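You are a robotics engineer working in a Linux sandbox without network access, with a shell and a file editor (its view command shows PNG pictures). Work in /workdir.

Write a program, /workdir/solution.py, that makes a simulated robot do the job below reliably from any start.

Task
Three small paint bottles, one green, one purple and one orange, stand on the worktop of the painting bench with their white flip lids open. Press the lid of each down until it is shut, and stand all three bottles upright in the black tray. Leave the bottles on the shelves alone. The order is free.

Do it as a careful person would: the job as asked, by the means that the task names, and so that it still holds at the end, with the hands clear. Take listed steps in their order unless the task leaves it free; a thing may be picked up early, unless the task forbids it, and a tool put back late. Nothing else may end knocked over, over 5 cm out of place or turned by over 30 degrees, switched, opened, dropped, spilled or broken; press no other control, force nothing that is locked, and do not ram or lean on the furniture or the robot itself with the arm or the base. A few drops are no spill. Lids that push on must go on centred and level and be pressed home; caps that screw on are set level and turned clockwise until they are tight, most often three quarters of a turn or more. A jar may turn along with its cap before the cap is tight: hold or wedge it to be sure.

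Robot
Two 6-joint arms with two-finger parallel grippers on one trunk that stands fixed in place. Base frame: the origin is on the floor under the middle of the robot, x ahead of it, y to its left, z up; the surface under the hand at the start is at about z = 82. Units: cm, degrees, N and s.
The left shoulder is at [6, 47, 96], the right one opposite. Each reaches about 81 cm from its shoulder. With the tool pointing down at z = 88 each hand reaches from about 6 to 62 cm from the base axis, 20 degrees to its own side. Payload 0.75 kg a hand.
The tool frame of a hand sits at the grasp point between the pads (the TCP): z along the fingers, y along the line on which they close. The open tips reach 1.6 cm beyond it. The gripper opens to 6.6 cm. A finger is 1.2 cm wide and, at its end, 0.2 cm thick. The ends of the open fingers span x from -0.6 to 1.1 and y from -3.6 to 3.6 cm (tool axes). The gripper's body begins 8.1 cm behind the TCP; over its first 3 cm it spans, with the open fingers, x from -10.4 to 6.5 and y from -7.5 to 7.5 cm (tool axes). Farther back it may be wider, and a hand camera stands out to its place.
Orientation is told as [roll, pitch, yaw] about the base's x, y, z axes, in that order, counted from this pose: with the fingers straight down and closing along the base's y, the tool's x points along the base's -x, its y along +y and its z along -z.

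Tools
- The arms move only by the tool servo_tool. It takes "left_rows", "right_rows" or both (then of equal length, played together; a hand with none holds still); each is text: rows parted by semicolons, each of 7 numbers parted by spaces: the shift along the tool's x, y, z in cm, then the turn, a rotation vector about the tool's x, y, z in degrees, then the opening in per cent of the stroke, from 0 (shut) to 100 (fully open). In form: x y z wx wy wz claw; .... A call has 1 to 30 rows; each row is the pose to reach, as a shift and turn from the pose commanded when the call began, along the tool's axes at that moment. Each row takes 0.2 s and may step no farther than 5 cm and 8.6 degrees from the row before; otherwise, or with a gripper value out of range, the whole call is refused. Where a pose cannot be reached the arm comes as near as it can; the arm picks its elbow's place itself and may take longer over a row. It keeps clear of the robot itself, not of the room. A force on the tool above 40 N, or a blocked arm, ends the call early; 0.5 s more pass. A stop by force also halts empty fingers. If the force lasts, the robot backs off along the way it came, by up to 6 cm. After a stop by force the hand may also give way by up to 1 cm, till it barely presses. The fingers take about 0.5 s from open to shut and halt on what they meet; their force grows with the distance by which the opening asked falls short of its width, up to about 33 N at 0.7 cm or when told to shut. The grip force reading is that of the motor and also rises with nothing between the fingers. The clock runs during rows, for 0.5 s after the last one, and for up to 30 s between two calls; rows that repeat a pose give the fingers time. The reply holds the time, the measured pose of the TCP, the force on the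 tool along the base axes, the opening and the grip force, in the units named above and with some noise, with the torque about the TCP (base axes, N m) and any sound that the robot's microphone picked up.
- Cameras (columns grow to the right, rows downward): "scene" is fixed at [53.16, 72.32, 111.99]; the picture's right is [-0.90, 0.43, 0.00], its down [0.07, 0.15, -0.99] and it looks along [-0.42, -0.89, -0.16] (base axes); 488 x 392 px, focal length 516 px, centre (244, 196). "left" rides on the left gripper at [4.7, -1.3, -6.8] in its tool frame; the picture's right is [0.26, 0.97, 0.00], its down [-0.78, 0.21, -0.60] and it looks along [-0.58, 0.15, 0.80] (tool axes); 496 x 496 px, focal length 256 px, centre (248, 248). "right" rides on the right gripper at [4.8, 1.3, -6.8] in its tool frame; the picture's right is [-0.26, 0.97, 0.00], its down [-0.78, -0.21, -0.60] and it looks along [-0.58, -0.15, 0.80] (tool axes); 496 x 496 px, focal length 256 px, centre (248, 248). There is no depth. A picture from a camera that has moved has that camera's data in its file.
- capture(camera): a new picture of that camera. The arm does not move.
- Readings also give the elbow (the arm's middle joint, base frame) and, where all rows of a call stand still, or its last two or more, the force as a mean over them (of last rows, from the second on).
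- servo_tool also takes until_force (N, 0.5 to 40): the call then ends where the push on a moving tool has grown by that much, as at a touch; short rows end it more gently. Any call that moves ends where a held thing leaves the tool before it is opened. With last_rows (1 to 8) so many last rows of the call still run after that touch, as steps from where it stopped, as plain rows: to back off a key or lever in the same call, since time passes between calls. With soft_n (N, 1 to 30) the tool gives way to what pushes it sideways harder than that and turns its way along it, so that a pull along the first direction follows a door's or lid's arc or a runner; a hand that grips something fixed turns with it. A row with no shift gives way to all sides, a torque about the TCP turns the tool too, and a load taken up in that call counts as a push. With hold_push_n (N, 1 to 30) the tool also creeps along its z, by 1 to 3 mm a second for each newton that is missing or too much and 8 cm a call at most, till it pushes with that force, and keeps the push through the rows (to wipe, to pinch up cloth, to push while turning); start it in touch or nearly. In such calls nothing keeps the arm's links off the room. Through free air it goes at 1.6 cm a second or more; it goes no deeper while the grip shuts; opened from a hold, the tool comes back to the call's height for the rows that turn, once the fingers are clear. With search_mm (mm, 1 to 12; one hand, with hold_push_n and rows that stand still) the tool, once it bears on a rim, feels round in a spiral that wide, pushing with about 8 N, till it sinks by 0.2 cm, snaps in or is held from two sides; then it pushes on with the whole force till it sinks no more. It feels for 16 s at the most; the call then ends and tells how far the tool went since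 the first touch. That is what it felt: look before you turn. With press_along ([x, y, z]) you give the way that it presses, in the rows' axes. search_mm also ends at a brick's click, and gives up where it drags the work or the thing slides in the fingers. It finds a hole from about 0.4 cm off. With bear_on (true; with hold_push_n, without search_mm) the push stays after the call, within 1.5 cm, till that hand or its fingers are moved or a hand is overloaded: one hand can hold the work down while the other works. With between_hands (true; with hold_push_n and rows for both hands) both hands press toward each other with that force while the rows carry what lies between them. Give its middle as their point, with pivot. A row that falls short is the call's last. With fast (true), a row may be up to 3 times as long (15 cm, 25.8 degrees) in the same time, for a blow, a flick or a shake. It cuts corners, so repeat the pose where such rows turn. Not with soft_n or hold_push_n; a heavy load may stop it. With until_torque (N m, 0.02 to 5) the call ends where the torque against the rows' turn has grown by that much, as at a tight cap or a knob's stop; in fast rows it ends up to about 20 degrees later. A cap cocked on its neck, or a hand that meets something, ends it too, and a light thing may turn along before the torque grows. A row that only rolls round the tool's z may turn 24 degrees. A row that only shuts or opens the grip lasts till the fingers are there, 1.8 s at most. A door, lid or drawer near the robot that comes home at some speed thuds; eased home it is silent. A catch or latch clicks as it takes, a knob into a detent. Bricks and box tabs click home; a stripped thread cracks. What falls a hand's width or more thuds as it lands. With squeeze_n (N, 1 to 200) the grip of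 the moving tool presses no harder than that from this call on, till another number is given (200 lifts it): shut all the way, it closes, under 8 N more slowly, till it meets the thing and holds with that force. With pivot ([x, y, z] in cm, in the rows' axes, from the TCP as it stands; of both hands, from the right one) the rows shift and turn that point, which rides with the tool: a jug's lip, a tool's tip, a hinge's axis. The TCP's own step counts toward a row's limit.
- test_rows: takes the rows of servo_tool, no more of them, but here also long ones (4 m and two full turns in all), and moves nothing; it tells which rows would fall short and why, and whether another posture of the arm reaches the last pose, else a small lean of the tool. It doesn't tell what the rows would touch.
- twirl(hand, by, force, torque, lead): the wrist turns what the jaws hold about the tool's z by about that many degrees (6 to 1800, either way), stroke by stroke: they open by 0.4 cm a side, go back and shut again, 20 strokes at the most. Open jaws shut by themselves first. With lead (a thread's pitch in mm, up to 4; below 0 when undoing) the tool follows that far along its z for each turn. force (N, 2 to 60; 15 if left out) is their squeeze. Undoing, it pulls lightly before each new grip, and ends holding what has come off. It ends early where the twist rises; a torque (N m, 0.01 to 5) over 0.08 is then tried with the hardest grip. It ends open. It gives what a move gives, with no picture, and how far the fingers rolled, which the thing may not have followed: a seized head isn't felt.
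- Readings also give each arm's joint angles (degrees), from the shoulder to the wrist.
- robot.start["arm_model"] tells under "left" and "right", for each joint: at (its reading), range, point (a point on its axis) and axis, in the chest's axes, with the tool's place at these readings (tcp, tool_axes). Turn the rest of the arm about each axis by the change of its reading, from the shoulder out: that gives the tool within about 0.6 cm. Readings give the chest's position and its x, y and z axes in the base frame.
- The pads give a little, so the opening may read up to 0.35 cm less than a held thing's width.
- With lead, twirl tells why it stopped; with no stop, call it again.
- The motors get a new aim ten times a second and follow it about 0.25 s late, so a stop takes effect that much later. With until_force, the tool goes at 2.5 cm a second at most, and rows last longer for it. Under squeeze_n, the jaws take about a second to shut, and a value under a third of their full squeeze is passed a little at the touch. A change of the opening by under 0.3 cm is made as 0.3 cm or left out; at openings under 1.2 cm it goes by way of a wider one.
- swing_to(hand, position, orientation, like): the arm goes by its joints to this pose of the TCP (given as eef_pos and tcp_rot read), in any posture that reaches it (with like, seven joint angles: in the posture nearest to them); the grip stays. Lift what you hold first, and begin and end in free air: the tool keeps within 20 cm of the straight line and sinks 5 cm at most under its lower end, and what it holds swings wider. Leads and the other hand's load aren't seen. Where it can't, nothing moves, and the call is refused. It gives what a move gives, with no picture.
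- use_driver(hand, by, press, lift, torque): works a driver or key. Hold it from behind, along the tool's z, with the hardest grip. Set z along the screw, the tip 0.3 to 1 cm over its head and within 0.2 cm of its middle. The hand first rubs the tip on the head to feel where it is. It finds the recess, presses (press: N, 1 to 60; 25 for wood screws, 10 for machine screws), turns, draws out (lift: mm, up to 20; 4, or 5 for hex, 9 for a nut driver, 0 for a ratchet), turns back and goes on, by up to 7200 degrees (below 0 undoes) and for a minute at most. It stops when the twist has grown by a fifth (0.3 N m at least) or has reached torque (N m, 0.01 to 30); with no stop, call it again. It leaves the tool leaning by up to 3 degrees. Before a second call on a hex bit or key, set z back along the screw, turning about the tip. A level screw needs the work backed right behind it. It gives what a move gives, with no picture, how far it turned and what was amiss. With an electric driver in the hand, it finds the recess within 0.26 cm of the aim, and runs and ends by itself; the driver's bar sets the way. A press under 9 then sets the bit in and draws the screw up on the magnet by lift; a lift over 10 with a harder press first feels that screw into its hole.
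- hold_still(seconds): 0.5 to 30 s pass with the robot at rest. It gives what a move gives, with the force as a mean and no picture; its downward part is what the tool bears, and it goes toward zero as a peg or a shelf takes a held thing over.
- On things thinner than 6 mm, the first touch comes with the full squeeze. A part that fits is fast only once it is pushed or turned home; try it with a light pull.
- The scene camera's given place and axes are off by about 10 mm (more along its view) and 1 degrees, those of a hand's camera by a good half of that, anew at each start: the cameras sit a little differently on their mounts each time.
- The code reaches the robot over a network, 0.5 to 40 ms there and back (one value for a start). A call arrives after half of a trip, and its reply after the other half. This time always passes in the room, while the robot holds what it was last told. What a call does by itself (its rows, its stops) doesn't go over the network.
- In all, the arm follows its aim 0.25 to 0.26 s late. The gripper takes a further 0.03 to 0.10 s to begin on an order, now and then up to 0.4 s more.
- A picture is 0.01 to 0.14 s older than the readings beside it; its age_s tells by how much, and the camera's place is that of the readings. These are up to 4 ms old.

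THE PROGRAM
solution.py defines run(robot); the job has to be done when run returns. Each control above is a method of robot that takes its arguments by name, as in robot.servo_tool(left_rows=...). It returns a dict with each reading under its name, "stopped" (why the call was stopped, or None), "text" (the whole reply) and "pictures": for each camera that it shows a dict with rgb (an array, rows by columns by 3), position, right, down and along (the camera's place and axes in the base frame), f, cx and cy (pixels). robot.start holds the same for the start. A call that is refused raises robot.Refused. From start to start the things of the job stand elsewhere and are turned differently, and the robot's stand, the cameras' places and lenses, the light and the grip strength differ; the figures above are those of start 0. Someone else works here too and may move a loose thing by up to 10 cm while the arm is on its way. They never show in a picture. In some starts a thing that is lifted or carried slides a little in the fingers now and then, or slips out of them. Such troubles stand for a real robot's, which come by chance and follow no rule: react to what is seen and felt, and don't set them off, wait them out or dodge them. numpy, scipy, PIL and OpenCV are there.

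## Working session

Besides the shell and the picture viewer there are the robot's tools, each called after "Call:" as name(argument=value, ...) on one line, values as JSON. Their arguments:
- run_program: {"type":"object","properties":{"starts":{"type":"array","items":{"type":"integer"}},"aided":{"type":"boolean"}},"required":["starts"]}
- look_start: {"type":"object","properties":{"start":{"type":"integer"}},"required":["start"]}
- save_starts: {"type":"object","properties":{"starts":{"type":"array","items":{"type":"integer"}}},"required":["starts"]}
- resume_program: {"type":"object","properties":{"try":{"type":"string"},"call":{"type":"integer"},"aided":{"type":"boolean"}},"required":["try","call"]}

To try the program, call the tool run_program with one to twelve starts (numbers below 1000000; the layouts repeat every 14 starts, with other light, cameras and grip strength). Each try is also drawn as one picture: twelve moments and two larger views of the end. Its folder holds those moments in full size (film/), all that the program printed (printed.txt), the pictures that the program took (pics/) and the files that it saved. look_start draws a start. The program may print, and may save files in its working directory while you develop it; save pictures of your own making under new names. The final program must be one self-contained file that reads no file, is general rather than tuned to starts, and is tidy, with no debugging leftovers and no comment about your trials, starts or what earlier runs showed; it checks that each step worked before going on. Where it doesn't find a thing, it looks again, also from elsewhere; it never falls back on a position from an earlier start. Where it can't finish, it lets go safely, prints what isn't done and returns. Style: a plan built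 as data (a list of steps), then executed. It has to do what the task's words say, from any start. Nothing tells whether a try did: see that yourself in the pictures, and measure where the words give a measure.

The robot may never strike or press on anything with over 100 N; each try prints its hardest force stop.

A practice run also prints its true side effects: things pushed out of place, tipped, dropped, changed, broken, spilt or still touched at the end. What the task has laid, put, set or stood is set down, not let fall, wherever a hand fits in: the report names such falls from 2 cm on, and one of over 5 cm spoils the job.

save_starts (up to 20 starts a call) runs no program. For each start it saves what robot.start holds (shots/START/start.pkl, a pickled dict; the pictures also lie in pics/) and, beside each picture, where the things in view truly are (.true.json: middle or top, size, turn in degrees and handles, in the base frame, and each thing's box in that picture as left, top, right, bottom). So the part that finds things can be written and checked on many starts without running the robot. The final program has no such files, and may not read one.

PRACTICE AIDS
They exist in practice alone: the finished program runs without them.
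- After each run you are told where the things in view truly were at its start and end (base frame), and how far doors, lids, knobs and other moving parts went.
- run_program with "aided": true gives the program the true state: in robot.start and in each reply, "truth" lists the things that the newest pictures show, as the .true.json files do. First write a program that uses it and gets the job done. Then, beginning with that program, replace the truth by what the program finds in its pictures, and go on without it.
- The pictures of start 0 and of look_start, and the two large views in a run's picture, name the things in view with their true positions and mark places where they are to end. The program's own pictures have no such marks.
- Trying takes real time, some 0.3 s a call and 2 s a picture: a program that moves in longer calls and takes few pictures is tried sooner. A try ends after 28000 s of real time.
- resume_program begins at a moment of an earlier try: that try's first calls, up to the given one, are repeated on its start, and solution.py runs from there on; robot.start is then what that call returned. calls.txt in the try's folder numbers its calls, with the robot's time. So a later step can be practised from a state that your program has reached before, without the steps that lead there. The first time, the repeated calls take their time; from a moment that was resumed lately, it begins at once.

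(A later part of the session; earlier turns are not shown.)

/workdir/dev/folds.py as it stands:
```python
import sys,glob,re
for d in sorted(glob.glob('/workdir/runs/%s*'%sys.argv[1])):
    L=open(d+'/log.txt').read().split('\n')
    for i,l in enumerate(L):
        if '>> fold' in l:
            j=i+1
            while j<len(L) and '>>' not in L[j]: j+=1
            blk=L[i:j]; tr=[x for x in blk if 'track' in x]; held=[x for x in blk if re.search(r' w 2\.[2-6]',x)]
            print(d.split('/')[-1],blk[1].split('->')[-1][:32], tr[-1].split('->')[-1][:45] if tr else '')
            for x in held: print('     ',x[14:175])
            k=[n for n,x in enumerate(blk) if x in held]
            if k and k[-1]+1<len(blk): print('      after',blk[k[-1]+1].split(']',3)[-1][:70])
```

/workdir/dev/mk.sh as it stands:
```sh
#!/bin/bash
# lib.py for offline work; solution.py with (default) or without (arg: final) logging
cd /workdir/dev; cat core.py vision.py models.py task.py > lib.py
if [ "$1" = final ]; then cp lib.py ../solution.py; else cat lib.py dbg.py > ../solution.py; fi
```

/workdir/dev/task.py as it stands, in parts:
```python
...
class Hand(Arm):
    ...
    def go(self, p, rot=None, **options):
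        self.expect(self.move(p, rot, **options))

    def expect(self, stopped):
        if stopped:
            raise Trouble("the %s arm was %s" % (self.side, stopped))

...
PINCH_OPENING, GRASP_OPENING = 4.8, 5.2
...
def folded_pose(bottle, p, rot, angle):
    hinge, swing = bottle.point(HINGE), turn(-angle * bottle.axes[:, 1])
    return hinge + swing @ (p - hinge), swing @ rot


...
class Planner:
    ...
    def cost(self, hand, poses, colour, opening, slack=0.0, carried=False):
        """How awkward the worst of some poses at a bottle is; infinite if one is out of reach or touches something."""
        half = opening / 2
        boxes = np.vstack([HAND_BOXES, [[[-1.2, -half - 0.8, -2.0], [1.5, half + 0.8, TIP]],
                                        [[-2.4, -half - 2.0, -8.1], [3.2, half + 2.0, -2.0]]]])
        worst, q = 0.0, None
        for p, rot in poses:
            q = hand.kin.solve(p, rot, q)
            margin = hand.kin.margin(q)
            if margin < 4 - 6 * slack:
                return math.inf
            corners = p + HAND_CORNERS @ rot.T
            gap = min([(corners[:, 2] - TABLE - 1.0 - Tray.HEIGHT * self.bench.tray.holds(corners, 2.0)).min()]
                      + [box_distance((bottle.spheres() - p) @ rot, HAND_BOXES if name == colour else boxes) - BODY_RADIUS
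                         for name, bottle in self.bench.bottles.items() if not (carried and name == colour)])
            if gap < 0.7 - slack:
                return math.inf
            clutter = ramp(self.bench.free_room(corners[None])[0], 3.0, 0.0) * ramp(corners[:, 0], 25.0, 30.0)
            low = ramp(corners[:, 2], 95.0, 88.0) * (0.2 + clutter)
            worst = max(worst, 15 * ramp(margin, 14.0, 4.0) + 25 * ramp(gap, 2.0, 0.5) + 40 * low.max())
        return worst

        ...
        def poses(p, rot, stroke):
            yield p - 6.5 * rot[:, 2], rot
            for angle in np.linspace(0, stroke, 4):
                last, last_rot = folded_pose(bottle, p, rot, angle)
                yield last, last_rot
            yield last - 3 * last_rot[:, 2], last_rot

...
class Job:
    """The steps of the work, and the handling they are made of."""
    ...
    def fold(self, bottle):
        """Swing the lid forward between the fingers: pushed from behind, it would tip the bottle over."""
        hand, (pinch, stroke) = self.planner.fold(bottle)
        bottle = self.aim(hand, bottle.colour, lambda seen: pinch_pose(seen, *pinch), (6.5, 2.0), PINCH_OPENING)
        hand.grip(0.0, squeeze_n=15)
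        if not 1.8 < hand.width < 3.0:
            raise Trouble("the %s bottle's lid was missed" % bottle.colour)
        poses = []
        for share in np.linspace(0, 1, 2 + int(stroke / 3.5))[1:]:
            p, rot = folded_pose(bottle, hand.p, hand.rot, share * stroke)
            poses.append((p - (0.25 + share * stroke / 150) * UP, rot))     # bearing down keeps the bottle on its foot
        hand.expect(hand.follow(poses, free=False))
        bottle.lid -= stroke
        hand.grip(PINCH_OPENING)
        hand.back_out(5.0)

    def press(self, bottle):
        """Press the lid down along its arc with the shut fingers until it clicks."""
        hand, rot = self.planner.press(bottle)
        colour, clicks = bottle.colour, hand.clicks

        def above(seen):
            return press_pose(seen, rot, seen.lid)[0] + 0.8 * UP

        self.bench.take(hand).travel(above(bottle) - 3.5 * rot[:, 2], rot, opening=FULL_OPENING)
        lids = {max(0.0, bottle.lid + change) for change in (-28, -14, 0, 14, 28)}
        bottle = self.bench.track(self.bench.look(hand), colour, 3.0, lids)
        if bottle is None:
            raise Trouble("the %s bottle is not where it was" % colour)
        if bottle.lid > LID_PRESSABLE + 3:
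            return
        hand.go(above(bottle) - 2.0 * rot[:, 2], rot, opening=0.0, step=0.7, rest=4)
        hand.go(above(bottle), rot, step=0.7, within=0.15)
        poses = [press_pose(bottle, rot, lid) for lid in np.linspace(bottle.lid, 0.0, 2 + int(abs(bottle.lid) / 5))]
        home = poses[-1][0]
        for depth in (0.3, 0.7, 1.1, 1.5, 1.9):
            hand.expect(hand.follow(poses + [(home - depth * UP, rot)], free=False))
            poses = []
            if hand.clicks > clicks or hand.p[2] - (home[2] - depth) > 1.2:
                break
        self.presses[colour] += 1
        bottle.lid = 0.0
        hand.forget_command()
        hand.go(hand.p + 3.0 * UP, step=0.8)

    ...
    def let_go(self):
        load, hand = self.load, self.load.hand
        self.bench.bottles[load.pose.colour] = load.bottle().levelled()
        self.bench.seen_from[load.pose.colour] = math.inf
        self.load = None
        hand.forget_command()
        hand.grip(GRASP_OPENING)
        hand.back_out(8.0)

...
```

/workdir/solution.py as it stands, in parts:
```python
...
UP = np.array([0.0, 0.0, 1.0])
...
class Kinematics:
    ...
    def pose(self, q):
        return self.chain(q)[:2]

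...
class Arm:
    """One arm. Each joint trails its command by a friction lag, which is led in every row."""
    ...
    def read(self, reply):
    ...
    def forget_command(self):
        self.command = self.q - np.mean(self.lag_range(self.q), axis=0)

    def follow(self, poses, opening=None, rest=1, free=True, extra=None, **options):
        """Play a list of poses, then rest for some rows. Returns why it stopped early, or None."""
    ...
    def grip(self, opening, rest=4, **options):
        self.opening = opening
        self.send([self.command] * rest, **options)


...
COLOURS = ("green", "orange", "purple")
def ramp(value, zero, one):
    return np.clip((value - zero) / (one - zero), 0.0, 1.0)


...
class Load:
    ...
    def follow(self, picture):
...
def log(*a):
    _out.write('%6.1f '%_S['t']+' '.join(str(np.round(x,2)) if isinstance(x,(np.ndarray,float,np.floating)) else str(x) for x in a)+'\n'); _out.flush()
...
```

```bash
cd /workdir/dev; cat > ed.py <<'EOF'
def sub(fn,a,b,count=1):
    s=open(fn).read(); assert a in s,(fn,a); open(fn,'w').write(s.replace(a,b,count))
EOF
python - <<'EOF'
from ed import sub
sub('task.py','''        poses = []
        for share in np.linspace(0, 1, 2 + int(stroke / 3.5))[1:]:
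            p, rot = folded_pose(bottle, hand.p, hand.rot, share * stroke)
            poses.append((p - (0.25 + share * stroke / 150) * UP, rot))     # bearing down keeps the bottle on its foot
        hand.expect(hand.follow(poses, free=False))
''','''        poses = [folded_pose(bottle, hand.p, hand.rot, angle) for angle in np.linspace(0, stroke, 21)[1:]]
        down = (-UP @ hand.kin.pose(hand.command)[1]).tolist()
        hand.expect(hand.follow(poses, free=False, hold_push_n=2, press_along=down))    # keeps the bottle on its foot
''')
sub('task.py','''        hand.forget_command()
        hand.go(hand.p + 3.0 * UP, step=0.8)''','''        hand.go(hand.p + 3.0 * UP, step=0.8)''')
sub('task.py','''        hand.forget_command()
        hand.grip(GRASP_OPENING)''','''        hand.grip(GRASP_OPENING)''')
sub('task.py','''            worst = max(worst, 15 * ramp(margin, 14.0, 4.0) + 25''','''            stretch = ramp(q[2], 62.0, 30.0)        # a straight elbow turns its friction into a large force reading
            worst = max(worst, 15 * ramp(margin, 14.0, 4.0) + 50 * stretch + 25''')
EOF
cat > x1.py <<'EOF'

def _plan(self):
    return [(step,c) for c in COLOURS for step in (self.make_ready,self.shut_lid)]
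Job.plan=_plan
ROUNDS=1
_r3=Arm.read
def _read3(self,reply):
    _r3(self,reply)
    if 2.0<self.width<2.8: log('TEXT',[l for l in reply['text'].split('\n') if not l.startswith(('left_','right_','chest','time','truth'))][:4])
Arm.read=_read3
EOF
./mk.sh; cat x1.py >> ../solution.py
```

```text
(no output)
```

Call:
run_program(starts=[3,8], aided=true)

```text
start 3: the program ran to its end; ended at 132 s after 74 calls; force stops 0; side effects: none; picture: runs/009_start3/film.png
truly, at the start (base frame, cm): flip lid middle [43.1, 7.0, 92.4], turned to 100.0 degrees (shut 0.0, open 150.0); settled paint bottle middle [44.2, 8.6, 86.5], turned 145.0 degrees; block tray top [37.7, -12.5, 82.4], turned 67.0 degrees; flip lid middle [50.9, -33.1, 92.4], turned to 100.0 degrees (shut 0.0, open 150.0); settled paint bottle middle [49.2, -34.0, 86.5], turned -61.0 degrees; flip lid middle [36.0, 26.1, 92.4], turned to 100.0 degrees (shut 0.0, open 150.0); settled paint bottle middle [35.0, 27.7, 86.5], turned -148.0 degrees; soil block tray middle [37.7, -12.5, 83.2], turned 67.0 degrees; medium clay pot middle [59.5, -16.0, 87.3], turned 148.0 degrees; wide paint brush middle [53.8, 3.7, 83.1], turned 0.0 degrees; wooden name board middle [57.5, 74.0, 82.4], turned -87.0 degrees; wide paint brush middle [56.5, 3.5, 83.1], turned 0.0 degrees; wide paint brush middle [59.2, 3.3, 83.1], turned 0.0 degrees; banded clay pot middle [61.0, -30.0, 87.3], turned -91.0 degrees; ceramic brush rest middle [58.0, 4.5, 82.3], turned -90.0 degrees; wide paint brush middle [61.9, 3.1, 83.1], turned 0.0 degrees
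truly, at the end (base frame, cm): flip lid middle [44.8, 7.1, 91.6], turned to -0.0 degrees (shut 0.0, open 150.0); settled paint bottle middle [44.8, 7.1, 86.5], turned 147.0 degrees; block tray top [37.7, -12.5, 82.4], turned 67.0 degrees; flip lid middle [48.9, -33.4, 91.6], turned to 0.1 degrees (shut 0.0, open 150.0); settled paint bottle middle [48.9, -33.4, 86.5], turned -63.0 degrees; flip lid middle [35.3, 27.9, 91.6], turned to -0.0 degrees (shut 0.0, open 150.0); settled paint bottle middle [35.4, 27.9, 86.5], turned -145.0 degrees; copper plant tag middle [55.5, -52.0, 82.1], turned -84.0 degrees; river pebble middle [57.0, -41.9, 83.1], turned 104.0 degrees; red paint jar middle [57.0, 35.0, 84.6], turned -90.0 degrees; copper plant tag middle [55.5, -61.0, 82.1], turned -88.0 degrees; banded clay pot middle [61.0, -30.0, 87.3], turned -91.0 degrees; tags and pebbles drawer middle [43.4, -45.3, 69.7], slid to 0.0 (shut 0.0, open 33.0); yellow paint jar middle [57.0, 27.5, 84.6], turned -90.0 degrees; soil block tray middle [37.7, -12.5, 83.2], turned 67.0 degrees
truly, parts that move: flip lid turns from 0 (shut) to 150 (open) degrees: 100 at the start, 100 to 100 on the way, 100 at the end; flip lid turns from 0 (shut) to 150 (open) degrees: 100 at the start, 100 to 100 on the way, 100 at the end; flip lid turns from 0 (shut) to 150 (open) degrees: 100 at the start, 100 to 100 on the way, 100 at the end; tags and pebbles drawer slides from 0 (shut) to 330 (open) mm: 0 at the start, 0 to 0 on the way, 0 at the end; dryer switch turns from 0 (shut) to 44 (open) degrees: -0 at the start, -0 to -0 on the way, -0 at the end; banding wheel speed dial turns from 0 (shut) to 140 (open) degrees: 0 at the start, 0 to 0 on the way, 0 at the end; markers drawer slides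 from 0 (shut) to 330 (open) mm: 0 at the start, 0 to 0 on the way, 0 at the end; flip lid turns from 0 (shut) to 150 (open) degrees: 100.5 at the start, 100.5 to 100.5 on the way, 100.5 at the end
Not done: the green bottle does not stand in the tray.
Not done: the orange bottle does not stand in the tray.
Not done: the purple bottle does not stand in the tray.

start 8: the program ran to its end; ended at 131 s after 71 calls; force stops 0; side effects: none; picture: runs/009_start8/film.png
truly, at the start (base frame, cm): flip lid middle [41.4, 17.3, 92.4], turned to 100.0 degrees (shut 0.0, open 150.0); settled paint bottle middle [40.8, 15.5, 86.5], turned -17.0 degrees; block tray top [35.4, -3.0, 82.4], turned 137.0 degrees; flip lid middle [43.0, -23.1, 92.4], turned to 100.0 degrees (shut 0.0, open 150.0); settled paint bottle middle [44.3, -24.5, 86.5], turned 43.0 degrees; flip lid middle [34.7, 29.6, 92.4], turned to 100.0 degrees (shut 0.0, open 150.0); settled paint bottle middle [36.2, 28.4, 86.5], turned 50.0 degrees; soil block tray middle [35.4, -3.0, 83.2], turned 137.0 degrees; blue paint jar middle [57.0, 20.0, 84.6], turned -90.0 degrees; wide paint brush middle [53.8, 3.7, 83.1], turned 0.0 degrees; yellow paint jar middle [57.0, 27.5, 84.6], turned -90.0 degrees; wide paint brush middle [56.5, 3.5, 83.1], turned 0.0 degrees; ceramic brush rest middle [58.0, 4.5, 82.3], turned -90.0 degrees; wide paint brush middle [59.2, 3.3, 83.1], turned 0.0 degrees; markers drawer middle [43.4, 10.0, 69.7], slid to 0.0 (shut 0.0, open 33.0); medium clay pot middle [59.5, -16.0, 87.3], turned 148.0 degrees
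truly, at the end (base frame, cm): flip lid middle [41.6, 15.9, 91.6], turned to -0.0 degrees (shut 0.0, open 150.0); settled paint bottle middle [41.6, 15.9, 86.5], turned -20.0 degrees; block tray top [35.4, -3.0, 82.4], turned 137.0 degrees; flip lid middle [44.4, -24.6, 91.6], turned to -0.0 degrees (shut 0.0, open 150.0); settled paint bottle middle [44.4, -24.6, 86.5], turned 43.0 degrees; flip lid middle [36.2, 28.5, 91.6], turned to -0.0 degrees (shut 0.0, open 150.0); settled paint bottle middle [36.1, 28.5, 86.5], turned 52.0 degrees; river pebble middle [57.0, -41.9, 83.1], turned 104.0 degrees; copper plant tag middle [55.5, -52.0, 82.1], turned -84.0 degrees; red paint jar middle [57.0, 35.0, 84.6], turned -90.0 degrees; copper plant tag middle [55.5, -61.0, 82.1], turned -88.0 degrees; banded clay pot middle [61.0, -30.0, 87.3], turned -91.0 degrees; yellow paint jar middle [57.0, 27.5, 84.6], turned -90.0 degrees; tags and pebbles drawer middle [43.4, -45.3, 69.7], slid to 0.0 (shut 0.0, open 33.0)
truly, parts that move: flip lid turns from 0 (shut) to 150 (open) degrees: 100 at the start, 100 to 100 on the way, 100 at the end; flip lid turns from 0 (shut) to 150 (open) degrees: 100 at the start, 100 to 100 on the way, 100 at the end; flip lid turns from 0 (shut) to 150 (open) degrees: 100 at the start, 100 to 100 on the way, 100 at the end; markers drawer slides from 0 (shut) to 330 (open) mm: 0 at the start, 0 to 0 on the way, 0 at the end; tags and pebbles drawer slides from 0 (shut) to 330 (open) mm: 0 at the start, 0 to 0 on the way, 0 at the end; banding wheel speed dial turns from 0 (shut) to 140 (open) degrees: 0 at the start, 0 to 0 on the way, 0 at the end; flip lid turns from 0 (shut) to 150 (open) degrees: 100.3 at the start, 100.3 to 100.3 on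 the way, 100.3 at the end; flip lid turns from 0 (shut) to 150 (open) degrees: 29.7 at the start, 29.7 to 29.7 on the way, 29.7 at the end
Not done: the green bottle does not stand in the tray.
Not done: the orange bottle does not stand in the tray.
Not done: the purple bottle does not stand in the tray.
```

```bash
cd /workdir/runs; python ../dev/folds.py 009; grep -h TEXT 009_start3/log.txt | cut -c1-400 | head -4
```

```text
009_start3  (left ([ 0 20 15] 59.2)) 0.1s  <green [44.6  8.2 91.4] h-126 lid100 tilt0> 
       l [43.12  6.49 93.28] [15.8, 19.6, -122.8] w 2.38 f [2.2, -3.3, 4.8]  lid 100.5 btl [44.2, 8.6, 86.6] tilt 0 h -125.0 
       l [43.8   6.88 91.92] [14.0, -40.2, -122.4] w 2.35 f [3.3, -5.8, 13.0]  lid 41.7 btl [44.8, 7.1, 86.6] tilt 1 h -123.0 
      after 
009_start3  (left ([ 0 30  0] 56.6)) 0.0s  <orange [35.8 27.9 91.1] h-59 lid101 tilt0> 
       l [37.07 25.86 93.12] [0.0, 29.8, -59.0] w 2.46 f [15.0, -12.0, 0.0]  lid 100.1 btl [35.0, 27.7, 86.6] tilt 1 h -57.0 
       l [36.37 26.94 92.48] [0.6, -27.9, -58.8] w 2.46 f [10.9, -6.6, 5.6]  lid 29.1 btl [35.9, 27.6, 86.7] tilt 7 h -55.0 
      after 
009_start3  (right ([ 0 -5  0] 53.0)) 0.1s  <purple [ 49.3 -33.7  91. ] h31 lid98 tilt0>
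       r [ 50.92 -32.76  93.41] [0.2, -5.0, 30.9] w 2.46 f [7.6, 2.1, 0.0]  lid 101.0 btl [49.2, -33.8, 86.6] tilt 2 h 29.0 
       r [ 49.97 -33.97  93.02] [-2.2, -59.6, 32.7] w 2.46 f [2.4, 0.0, 18.1]  lid 7.3 btl [49.2, -32.9, 86.7] tilt 7 h 27.0 
      after 
009_start8  (left ([ 0 40  0] 59.0)) 0.1s  <green [41.6 15.6 91.5] h78 lid97 tilt0> 0.1
       l [42.11 18.07 93.32] [0.0, 40.3, 77.7] w 2.46 f [-1.7, 0.7, 4.4]  lid 100.3 btl [40.8, 15.5, 86.6] tilt 1 h 72.0 
       l [41.86 16.36 92.73] [-1.3, -17.6, 77.2] w 2.43 f [-5.0, 1.8, 11.5]  lid 29.7 btl [41.8, 15.9, 86.6] tilt 4 h 76.0 
      after 
009_start8  (left ([180  30   0] 57.5)) 0.0  <orange [36.7 28.  91.5] h143 lid99 tilt0> 0
       l [34.57 29.42 93.51] [0.0, -29.8, -37.2] w 2.46 f [-6.0, 3.0, 1.4]  lid 100.0 btl [36.1, 28.3, 86.6] tilt 1 h 140.0 
       l [35.7  28.47 92.35] [-0.4, 27.1, -37.7] w 2.43 f [-11.3, 8.6, 6.7]  lid 37.3 btl [36.0, 28.7, 86.6] tilt 3 h 142.0 
      after 
009_start8  (right ([ 0 30  0] 56.5)) 0.0s  <purple [ 43.3 -25.2  90.4] h126 lid96 tilt0
       r [ 42.02 -23.42  92.34] [0.3, 30.2, 126.1] w 2.43 f [1.2, 2.4, 4.6]  lid 100.4 btl [44.2, -24.6, 86.6] tilt 1 h 134.0 
       r [ 43.55 -24.53  92.28] [-2.2, -26.3, 126.3] w 2.21 f [-5.1, 0.2, 12.8]  lid -0.0 btl [44.2, -25.0, 86.7] tilt 5 h 133.0 heard: click 
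      after 
  42.9 TEXT ["left joints allow a turn about the tool's z of: [110.0, -230.0]"]
  47.6 TEXT ["left joints allow a turn about the tool's z of: [60.0, -280.0]"]
  57.8 TEXT ["left joints allow a turn about the tool's z of: [170.0, -170.0]"]
  80.4 TEXT ["left joints allow a turn about the tool's z of: [150.0, -190.0]"]
```

```bash
cd /workdir/runs; grep -v 'find_' 008_start3/log.txt | cut -c1-200 | awk '$1>293' | grep -v '>> search\|>> recover\|>> inspect\|no hand can' | awk '$1<335 || ($1>560)' | grep -v 'lid 5[89]\|lid 6[0-9]' | head -130
```

```text
 293.4       . r [38.92 -5.99 93.35] [0.0, 0.3, -13.9] w 5.13 f [-6.7, -8.0, 0.3]  lid 0.0 btl [38.7, -6.8, 84.0] tilt 90 h 162.0 
 293.4    track  pic47 orange 3.0 -> <orange [42.9 -8.  84.1] h-106 lid-0 tilt90> 0.0s
 294.6       . r [39.82 -7.11 92.95] [0.3, 0.2, -15.3] w 5.13 f [13.5, 16.3, -0.8]  lid 0.0 btl [38.7, -6.8, 84.0] tilt 90 h 162.0 
 294.6    track  pic48 orange 3.0 -> <orange [42.9 -8.1 84.2] h-106 lid-0 tilt90> 0.0s
 296.2       . r [39.56 -7.29 88.87] [-0.1, 0.5, -15.4] w 5.13 f [1.9, 1.9, 6.0]  lid 0.0 btl [38.7, -6.8, 84.0] tilt 90 h 162.0 
 297.1       . r [39.57 -7.31 88.68] [-0.3, 0.6, -15.6] w 5.13 f [-9.7, -11.3, -0.2]  lid 0.0 btl [38.7, -6.8, 84.0] tilt 90 h 162.0 
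 298.1       . r [39.74 -7.14 89.01] [0.1, 0.2, -15.7] w 5.13 f [-6.2, -8.6, -5.2]  lid 0.0 btl [38.7, -6.8, 84.0] tilt 90 h 162.0 
 298.1    track  pic49 orange 1.5 -> <orange [43.  -8.3 84.1] h74 lid0 tilt90> 0.0s
 299.9       . r [40.08 -7.45 84.97] [0.1, -0.1, -15.7] w 5.13 f [0.2, 1.3, 4.3]  lid 0.0 btl [38.7, -6.8, 84.0] tilt 90 h 162.0 
 302.0       . r [40.08 -7.49 84.85] [0.0, -0.1, -15.6] w 3.02 f [2.0, 2.3, 6.0]  lid 0.4 btl [38.7, -6.7, 84.0] tilt 90 h 163.0 
 303.8       . r [40.1  -7.51 89.12] [-0.1, 0.0, -15.5] w 3.02 f [0.3, 0.4, -9.1]  lid -0.0 btl [38.8, -6.7, 88.2] tilt 90 h 163.0 
 303.8    load pic51 slip [ 0.    0.   -1.25] match 0.99 <orange [43.1 -8.3 88.4] h57 lid0 tilt89>
 309.3       . r [ 44.11 -35.95  88.44] [0.3, 0.1, 16.1] w 3.02 f [14.8, 5.8, -3.2]  lid -0.0 btl [42.8, -36.3, 87.7] tilt 93 h -165.0 
 310.1       . r [ 44.11 -35.97  88.44] [0.3, 0.1, 16.1] w 3.02 f [12.8, 4.2, -4.4]  lid -0.0 btl [42.8, -36.3, 87.8] tilt 93 h -165.0 
 310.1    load pic52 slip [ 0.06  0.   -2.12] match 0.96 <orange [ 47.1 -35.1  87.8] h81 lid0 tilt88>
 310.1 >> set_down  [ 44. -36.  82.] R(yaw16 lean0)
 312.1       . r [ 43.96 -35.82  85.36] [0.3, -0.1, 16.2] w 3.02 f [2.2, -0.1, 5.7]  lid -0.0 btl [42.6, -36.2, 84.6] tilt 93 h -165.0 
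 313.9       . r [ 44.14 -35.85  84.35] [0.3, -0.4, 16.2] w 3.02 f [-0.6, 0.3, 10.0]  lid -0.0 btl [42.8, -36.2, 83.6] tilt 90 h -164.0 
 315.2       . r [ 44.26 -35.83  84.32] [0.3, -0.9, 16.2] w 3.02 f [0.2, 0.9, 17.5]  lid -0.0 btl [42.9, -36.1, 83.6] tilt 90 h -164.0 
 316.7       . r [ 44.13 -35.9   83.78] [0.2, -0.3, 16.2] w 5.21 f [3.2, 0.6, 9.3]  lid 0.0 btl [42.9, -36.0, 83.6] tilt 90 h -164.0 
 318.9       . r [ 43.86 -36.14  90.29] [-0.1, 1.8, 15.7] w 5.24 f [1.0, 0.3, -9.3]  lid 0.0 btl [42.9, -36.0, 83.6] tilt 90 h -164.0 
 322.0    track  pic53 orange 3.0 -> <orange [ 46.4 -34.2  83.5] h107 lid0 tilt90> 0.0s
 322.0 >> stand_up  <orange [ 46.4 -34.2  83.5] h107 lid0 tilt90>
 560.2       . r [ 43.84 -35.17  88.43] [0.0, 0.1, 18.0] w 5.13 f [1.9, 0.5, 7.0]  lid 0.0 btl [42.7, -36.3, 83.6] tilt 90 h -163.0 
 560.2    track  pic103 orange 1.5 -> <orange [ 47.  -34.6  83.6] h108 lid-0 tilt90> 0.0s
 562.1       . r [ 43.96 -35.61  84.51] [0.0, -0.1, 17.9] w 5.13 f [2.5, 1.7, 6.0]  lid 0.0 btl [42.7, -36.3, 83.6] tilt 90 h -163.0 
 564.2       . r [ 43.93 -35.65  84.42] [0.0, 0.0, 17.9] w 3.02 f [-7.0, -0.9, 3.0]  lid 0.9 btl [42.5, -36.0, 83.6] tilt 90 h -162.0 
 566.0       . r [ 43.95 -35.63  88.6 ] [0.2, 0.3, 17.8] w 3.02 f [1.9, 0.8, -9.4]  lid -0.0 btl [42.5, -36.1, 87.8] tilt 90 h -163.0 
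 566.0    load pic105 slip [0. 0. 0.] match 1.0 <orange [ 47.1 -34.6  87.8] h108 lid-0 tilt90>
 568.1       . r [ 43.83 -36.04  88.55] [-0.1, -0.3, 16.5] w 3.02 f [15.6, 6.0, -2.7]  lid -0.0 btl [42.4, -36.4, 87.7] tilt 90 h -164.0 
 568.1    load pic106 slip [0.04 0.   0.25] match 0.99 <orange [ 47.  -35.1  87.8] h106 lid-0 tilt90>
 568.1 >> set_down  [ 44. -36.  82.] R(yaw16 lean0)
 570.5       . r [ 43.76 -36.1   85.29] [-0.1, 0.2, 15.9] w 3.02 f [2.5, 0.2, 5.0]  lid -0.0 btl [42.3, -36.5, 84.4] tilt 90 h -164.0 
 572.2       . r [ 44.03 -36.02  84.39] [0.0, -0.4, 15.9] w 3.02 f [0.3, -0.2, 14.0]  lid -0.0 btl [42.5, -36.3, 83.6] tilt 90 h -164.0 
 573.8       . r [ 43.96 -36.03  83.91] [0.0, -0.1, 15.9] w 5.24 f [1.6, 1.1, 5.6]  lid 0.0 btl [42.5, -36.2, 83.6] tilt 90 h -164.0 
 575.9       . r [ 43.75 -36.19  90.63] [0.0, 1.2, 15.9] w 5.24 f [0.5, 0.6, -9.0]  lid 0.0 btl [42.5, -36.2, 83.6] tilt 90 h -164.0 
 579.1    track  pic107 orange 3.0 -> <orange [ 46.3 -34.5  83.4] h107 lid-0 tilt90> 0.0s
 579.1 >> stand_up  <orange [ 46.3 -34.5  83.4] h107 lid-0 tilt90>
 592.0 >> make_ready  orange
 595.7    track  pic110 orange 3.0 -> <orange [ 46.8 -33.8  83.5] h107 lid0 tilt90> 0.0s
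 595.7 >> stand_up  <orange [ 46.8 -33.8  83.5] h107 lid0 tilt90>
 595.7 >> carry  <orange [ 46.8 -33.8  83.5] h107 lid0 tilt90> 
 595.7    carry  <orange [ 46.8 -33.8  83.5] h107 lid0 tilt90>  -> (right R(yaw17 lean0) 0) 0.1s
 595.7 >> pick  right <orange [ 46.8 -33.8  83.5] h107 lid0 tilt90> R(yaw17 lean0)
 599.2       . r [ 43.8  -34.98  91.98] [-0.1, 0.5, 16.6] w 5.1 f [1.6, 0.5, 5.7]  
 599.2    track  pic111 orange 3.0 -> None 0.0s
 599.2 !! pick the orange bottle is not as it was
 599.2 !! carry the orange bottle is not as it was
 599.2 !! make_ready the orange bottle is not as it was
 600.7       . r [ 43.77 -34.97  91.93] [-0.1, 0.6, 16.6] w 5.1 f [0.8, -1.1, 5.7]  
 602.4       . r [ 43.67 -35.02  97.94] [0.0, 0.7, 16.5] w 5.1 f [1.4, 0.4, -8.6]  
 617.7 >> make_ready  green
 628.2    track  pic115 green 3.0 -> None 0.8s
 636.8    track  pic117 green 3.0 -> <green [34.4 15.2 83.3] h-140 lid63 tilt90> 1.0s
 636.8 >> stand_up  <green [34.4 15.2 83.3] h-140 lid63 tilt90>
 636.8 >> carry  <green [34.4 15.2 83.3] h-140 lid63 tilt90> 
 636.8    carry  <green [34.4 15.2 83.3] h-140 lid63 tilt90>  -> (left R(yaw-50 lean0) 0) 0.1s
 636.8 >> pick  left <green [34.4 15.2 83.3] h-140 lid63 tilt90> R(yaw-50 lean0)
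 642.3    track  pic118 green 3.0 -> <green [34.3 14.9 83.3] h-140 lid63 tilt90> 0.1s
 644.0    track  pic119 green 1.5 -> <green [34.2 14.7 83.3] h-141 lid63 tilt90> 0.1s
 651.5    load pic121 slip [-0.04  0.    0.  ] match 0.99 <green [34.3 14.8 87.6] h-141 lid63 tilt90>
 653.5    load pic122 slip [0. 0. 0.] match 0.99 <green [33.9 14.3 87.8] h-139 lid63 tilt90>
 653.5 >> set_down  [36. 12. 82.] R(yaw-49 lean0)
 665.6    track  pic123 green 3.0 -> <green [35.3 14.8 83.9] h-139 lid62 tilt90> 1.0s
 665.6 >> stand_up  <green [35.3 14.8 83.9] h-139 lid62 tilt90>
 680.5 >> make_ready  green
 691.1    track  pic127 green 3.0 -> <green [33.9 15.4 83. ] h-142 lid62 tilt90> 0.9s
 691.1 >> stand_up  <green [33.9 15.4 83. ] h-142 lid62 tilt90>
 691.1 >> carry  <green [33.9 15.4 83. ] h-142 lid62 tilt90> 
 691.1    carry  <green [33.9 15.4 83. ] h-142 lid62 tilt90>  -> (left R(yaw-52 lean0) 0) 0.1s
 691.1 >> pick  left <green [33.9 15.4 83. ] h-142 lid62 tilt90> R(yaw-52 lean0)
 697.8    track  pic128 green 3.0 -> <green [34.4 14.7 83.3] h-141 lid63 tilt90> 0.1s
 699.1    track  pic129 green 3.0 -> <green [34.5 14.7 83.4] h-140 lid62 tilt90> 0.1s
 703.5    track  pic130 green 1.5 -> <green [34.3 14.6 83.3] h-141 lid62 tilt90> 0.1s
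 709.4    load pic132 slip [0. 0. 0.] match 0.99 <green [34.3 14.6 87.6] h-141 lid62 tilt90>
 711.3    load pic133 slip [0. 0. 0.] match 0.99 <green [34.  14.3 87.8] h-139 lid62 tilt90>
 711.3 >> set_down  [36. 12. 82.] R(yaw-49 lean0)
 722.6    track  pic134 green 3.0 -> <green [34.8 14.9 83.3] h-140 lid63 tilt90> 0.6s
 722.6 >> stand_up  <green [34.8 14.9 83.3] h-140 lid63 tilt90>
 736.5 >> make_ready  green
 744.3    track  pic138 green 3.0 -> <green [35.4 14.9 83.9] h-138 lid62 tilt90> 1.1s
 744.3 >> stand_up  <green [35.4 14.9 83.9] h-138 lid62 tilt90>
 744.3 >> carry  <green [35.4 14.9 83.9] h-138 lid62 tilt90> 
 744.3    carry  <green [35.4 14.9 83.9] h-138 lid62 tilt90>  -> (left R(yaw-48 lean0) 0) 0.1s
 744.3 >> pick  left <green [35.4 14.9 83.9] h-138 lid62 tilt90> R(yaw-48 lean0)
 750.1    track  pic139 green 3.0 -> <green [34.7 14.8 83.3] h-140 lid62 tilt90> 0.1s
 751.2    track  pic140 green 3.0 -> <green [34.7 14.8 83.3] h-140 lid63 tilt90> 0.1s
 755.9    track  pic141 green 1.5 -> <green [34.5 14.5 83.3] h-141 lid62 tilt90> 0.1s
 761.7    load pic143 slip [0. 0. 0.] match 0.99 <green [34.3 14.5 87.5] h-141 lid62 tilt90>
 763.6    load pic144 slip [-0.04  0.    0.  ] match 0.99 <green [34.  14.3 87.9] h-139 lid62 tilt90>
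 763.6 >> set_down  [36. 12. 82.] R(yaw-49 lean0)
 776.0    track  pic145 green 3.0 -> <green [33.8 15.4 82.9] h-140 lid60 tilt90> 0.8s
 776.0 >> stand_up  <green [33.8 15.4 82.9] h-140 lid60 tilt90>
 790.4 >> make_ready  orange
 795.5    track  pic148 orange 3.0 -> <orange [ 52.  -43.8  83.3] h18 lid-0 tilt90> 0.0s
 795.5 >> stand_up  <orange [ 52.  -43.8  83.3] h18 lid-0 tilt90>
 795.5    stand_up  <orange [ 52.  -43.8  83.3] h18 lid-0 tilt90> -> (right R(yaw-72 lean32)) 0.1s
 795.5 >> pick  right <orange [ 52.  -43.8  83.3] h18 lid-0 tilt90> R(yaw-72 lean32)
 801.1       . r [ 52.49 -45.87  95.24] [0.2, 31.7, -72.9] w 5.16 f [2.0, -0.4, 5.8]  lid 0.0 btl [49.8, -41.1, 83.6] tilt 90 h -71.0 
 802.4       . r [ 52.47 -45.84  90.77] [0.1, 31.7, -72.8] w 5.16 f [-1.7, -0.2, 4.8]  lid 0.0 btl [49.8, -41.1, 83.6] tilt 90 h -71.0 
 802.4    track  pic149 orange 3.0 -> <orange [ 52.2 -45.2  83.9] h22 lid-0 tilt90> 0.0s
 804.1       . r [ 51.83 -44.73  88.06] [-0.2, 31.9, -68.0] w 5.16 f [2.7, -0.8, 5.5]  lid 0.0 btl [49.8, -41.1, 83.6] tilt 90 h -71.0 
 805.0       . r [ 51.93 -44.58  87.99] [0.3, 31.7, -67.3] w 5.16 f [-12.8, 1.3, 2.0]  lid 0.0 btl [49.8, -41.1, 83.6] tilt 90 h -71.0 
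 805.0    track  pic150 orange 1.5 -> <orange [ 52.1 -45.2  84.3] h21 lid0 tilt90> 0.0s
 806.6       . r [ 51.01 -42.68  85.2 ] [0.1, 32.1, -69.3] w 5.16 f [2.8, -1.4, 5.4]  lid 0.0 btl [49.8, -41.1, 83.6] tilt 90 h -71.0 
 807.6       . r [ 51.27 -42.69  85.19] [0.3, 31.8, -68.9] w 5.16 f [-16.7, 2.5, 1.6]  lid 0.0 btl [49.8, -41.1, 83.6] tilt 90 h -71.0 
 808.5       . r [ 51.13 -42.61  85.04] [0.2, 31.8, -68.7] w 5.16 f [4.9, -0.9, 4.1]  lid 0.0 btl [49.8, -41.1, 83.6] tilt 90 h -71.0 
 810.8       . r [ 51.11 -42.58  85.01] [0.2, 31.9, -68.8] w 3.02 f [-1.4, -1.1, 3.4]  lid 0.0 btl [50.0, -40.9, 83.6] tilt 90 h -70.0 
 812.6       . r [ 51.17 -42.57  89.31] [0.2, 31.7, -68.7] w 3.02 f [1.6, 2.2, -9.8]  lid 0.0 btl [50.1, -40.9, 87.8] tilt 90 h -70.0 
 812.6    load pic152 slip [-0.04  0.    0.  ] match 1.0 <orange [ 52.2 -45.2  88.7] h21 lid0 tilt90>
 818.4       . r [ 50.55 -41.59  90.81] [-0.7, -53.5, -67.6] w 3.02 f [-0.6, -0.3, 3.4]  lid -0.0 btl [51.6, -41.1, 89.8] tilt 7 h -80.0 
 819.3       . r [ 50.56 -41.63  90.67] [-0.7, -57.7, -67.6] w 3.02 f [1.4, 0.5, 3.3]  lid -0.0 btl [51.7, -41.1, 89.7] tilt 4 h -80.0 
 819.3    load pic153 slip [-0.04  0.    1.25] match 0.87 <orange [ 50.8 -42.3  93.4] h-9 lid0 tilt2>
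 819.3 >> set_down  [ 50.9 -42.2  82. ] R(yaw-68 lean59)
 821.3       . r [ 50.7  -41.55  89.12] [-0.7, -59.0, -67.1] w 3.02 f [2.3, 1.8, 3.6]  lid -0.0 btl [51.9, -41.0, 88.1] tilt 4 h -79.0 
 823.0       . r [ 50.67 -41.54  87.68] [-0.6, -58.9, -67.3] w 3.02 f [0.6, -0.1, 3.5]  lid -0.0 btl [51.9, -41.0, 86.7] tilt 4 h -79.0 
 824.1       . r [ 50.75 -41.57  87.63] [0.4, -59.2, -68.2] w 3.02 f [-8.0, -4.6, 5.3]  lid -0.0 btl [52.0, -41.0, 86.7] tilt 5 h -79.0 
 825.5       . r [ 50.95 -41.6   87.64] [0.3, -59.8, -67.8] w 3.02 f [-16.0, -6.2, 10.6]  lid -0.0 btl [52.2, -41.0, 86.6] tilt 5 h -79.0 
 827.0       . r [ 50.9  -41.56  87.18] [1.3, -59.4, -69.2] w 5.24 f [-8.0, -2.7, 5.3]  lid -0.0 btl [52.6, -40.9, 86.5] tilt 0 h -79.0 
 829.1       . r [ 48.15 -35.25  89.76] [0.1, -59.4, -68.8] w 5.24 f [0.3, -0.8, -8.5]  
 832.5       . r [ 49.65 -41.86  98.74] [0.4, -18.1, -39.5] w 6.59 f [14.3, 4.5, 0.6]  lid -0.0 btl [52.6, -40.9, 86.5] tilt 0 h -79.0 
 832.5    track  pic154 orange 3.0 -> <orange [ 52.3 -40.7  90.8] h32 lid-0 tilt0> 0.0s
 832.5 >> shut_lid  orange
 832.5 >> put_in_tray  orange
 832.5 >> carry  <orange [ 52.3 -40.7  90.8] h32 lid-0 tilt0> 
 832.5    carry  <orange [ 52.3 -40.7  90.8] h32 lid-0 tilt0>  -> (right R(yaw8 lean10) 10) 0.8s
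 832.5 >> pick  right <orange [ 52.3 -40.7  90.8] h32 lid-0 tilt0> R(yaw8 lean10)
 837.0       . r [ 50.85 -40.97  95.32] [0.1, -10.1, 7.0] w 5.16 f [1.2, -0.6, 7.1]  lid -0.0 btl [52.6, -40.9, 86.5] tilt 0 h -79.0 
 837.0    track  pic155 orange 3.0 -> <orange [ 52.7 -40.6  91.1] h31 lid0 tilt0> 0.0s
 838.6       . r [ 51.96 -40.66  91.87] [0.1, -10.1, 7.3] w 5.16 f [1.7, 0.6, 5.5]  lid -0.0 btl [52.6, -40.9, 86.5] tilt 0 h -79.0 
```

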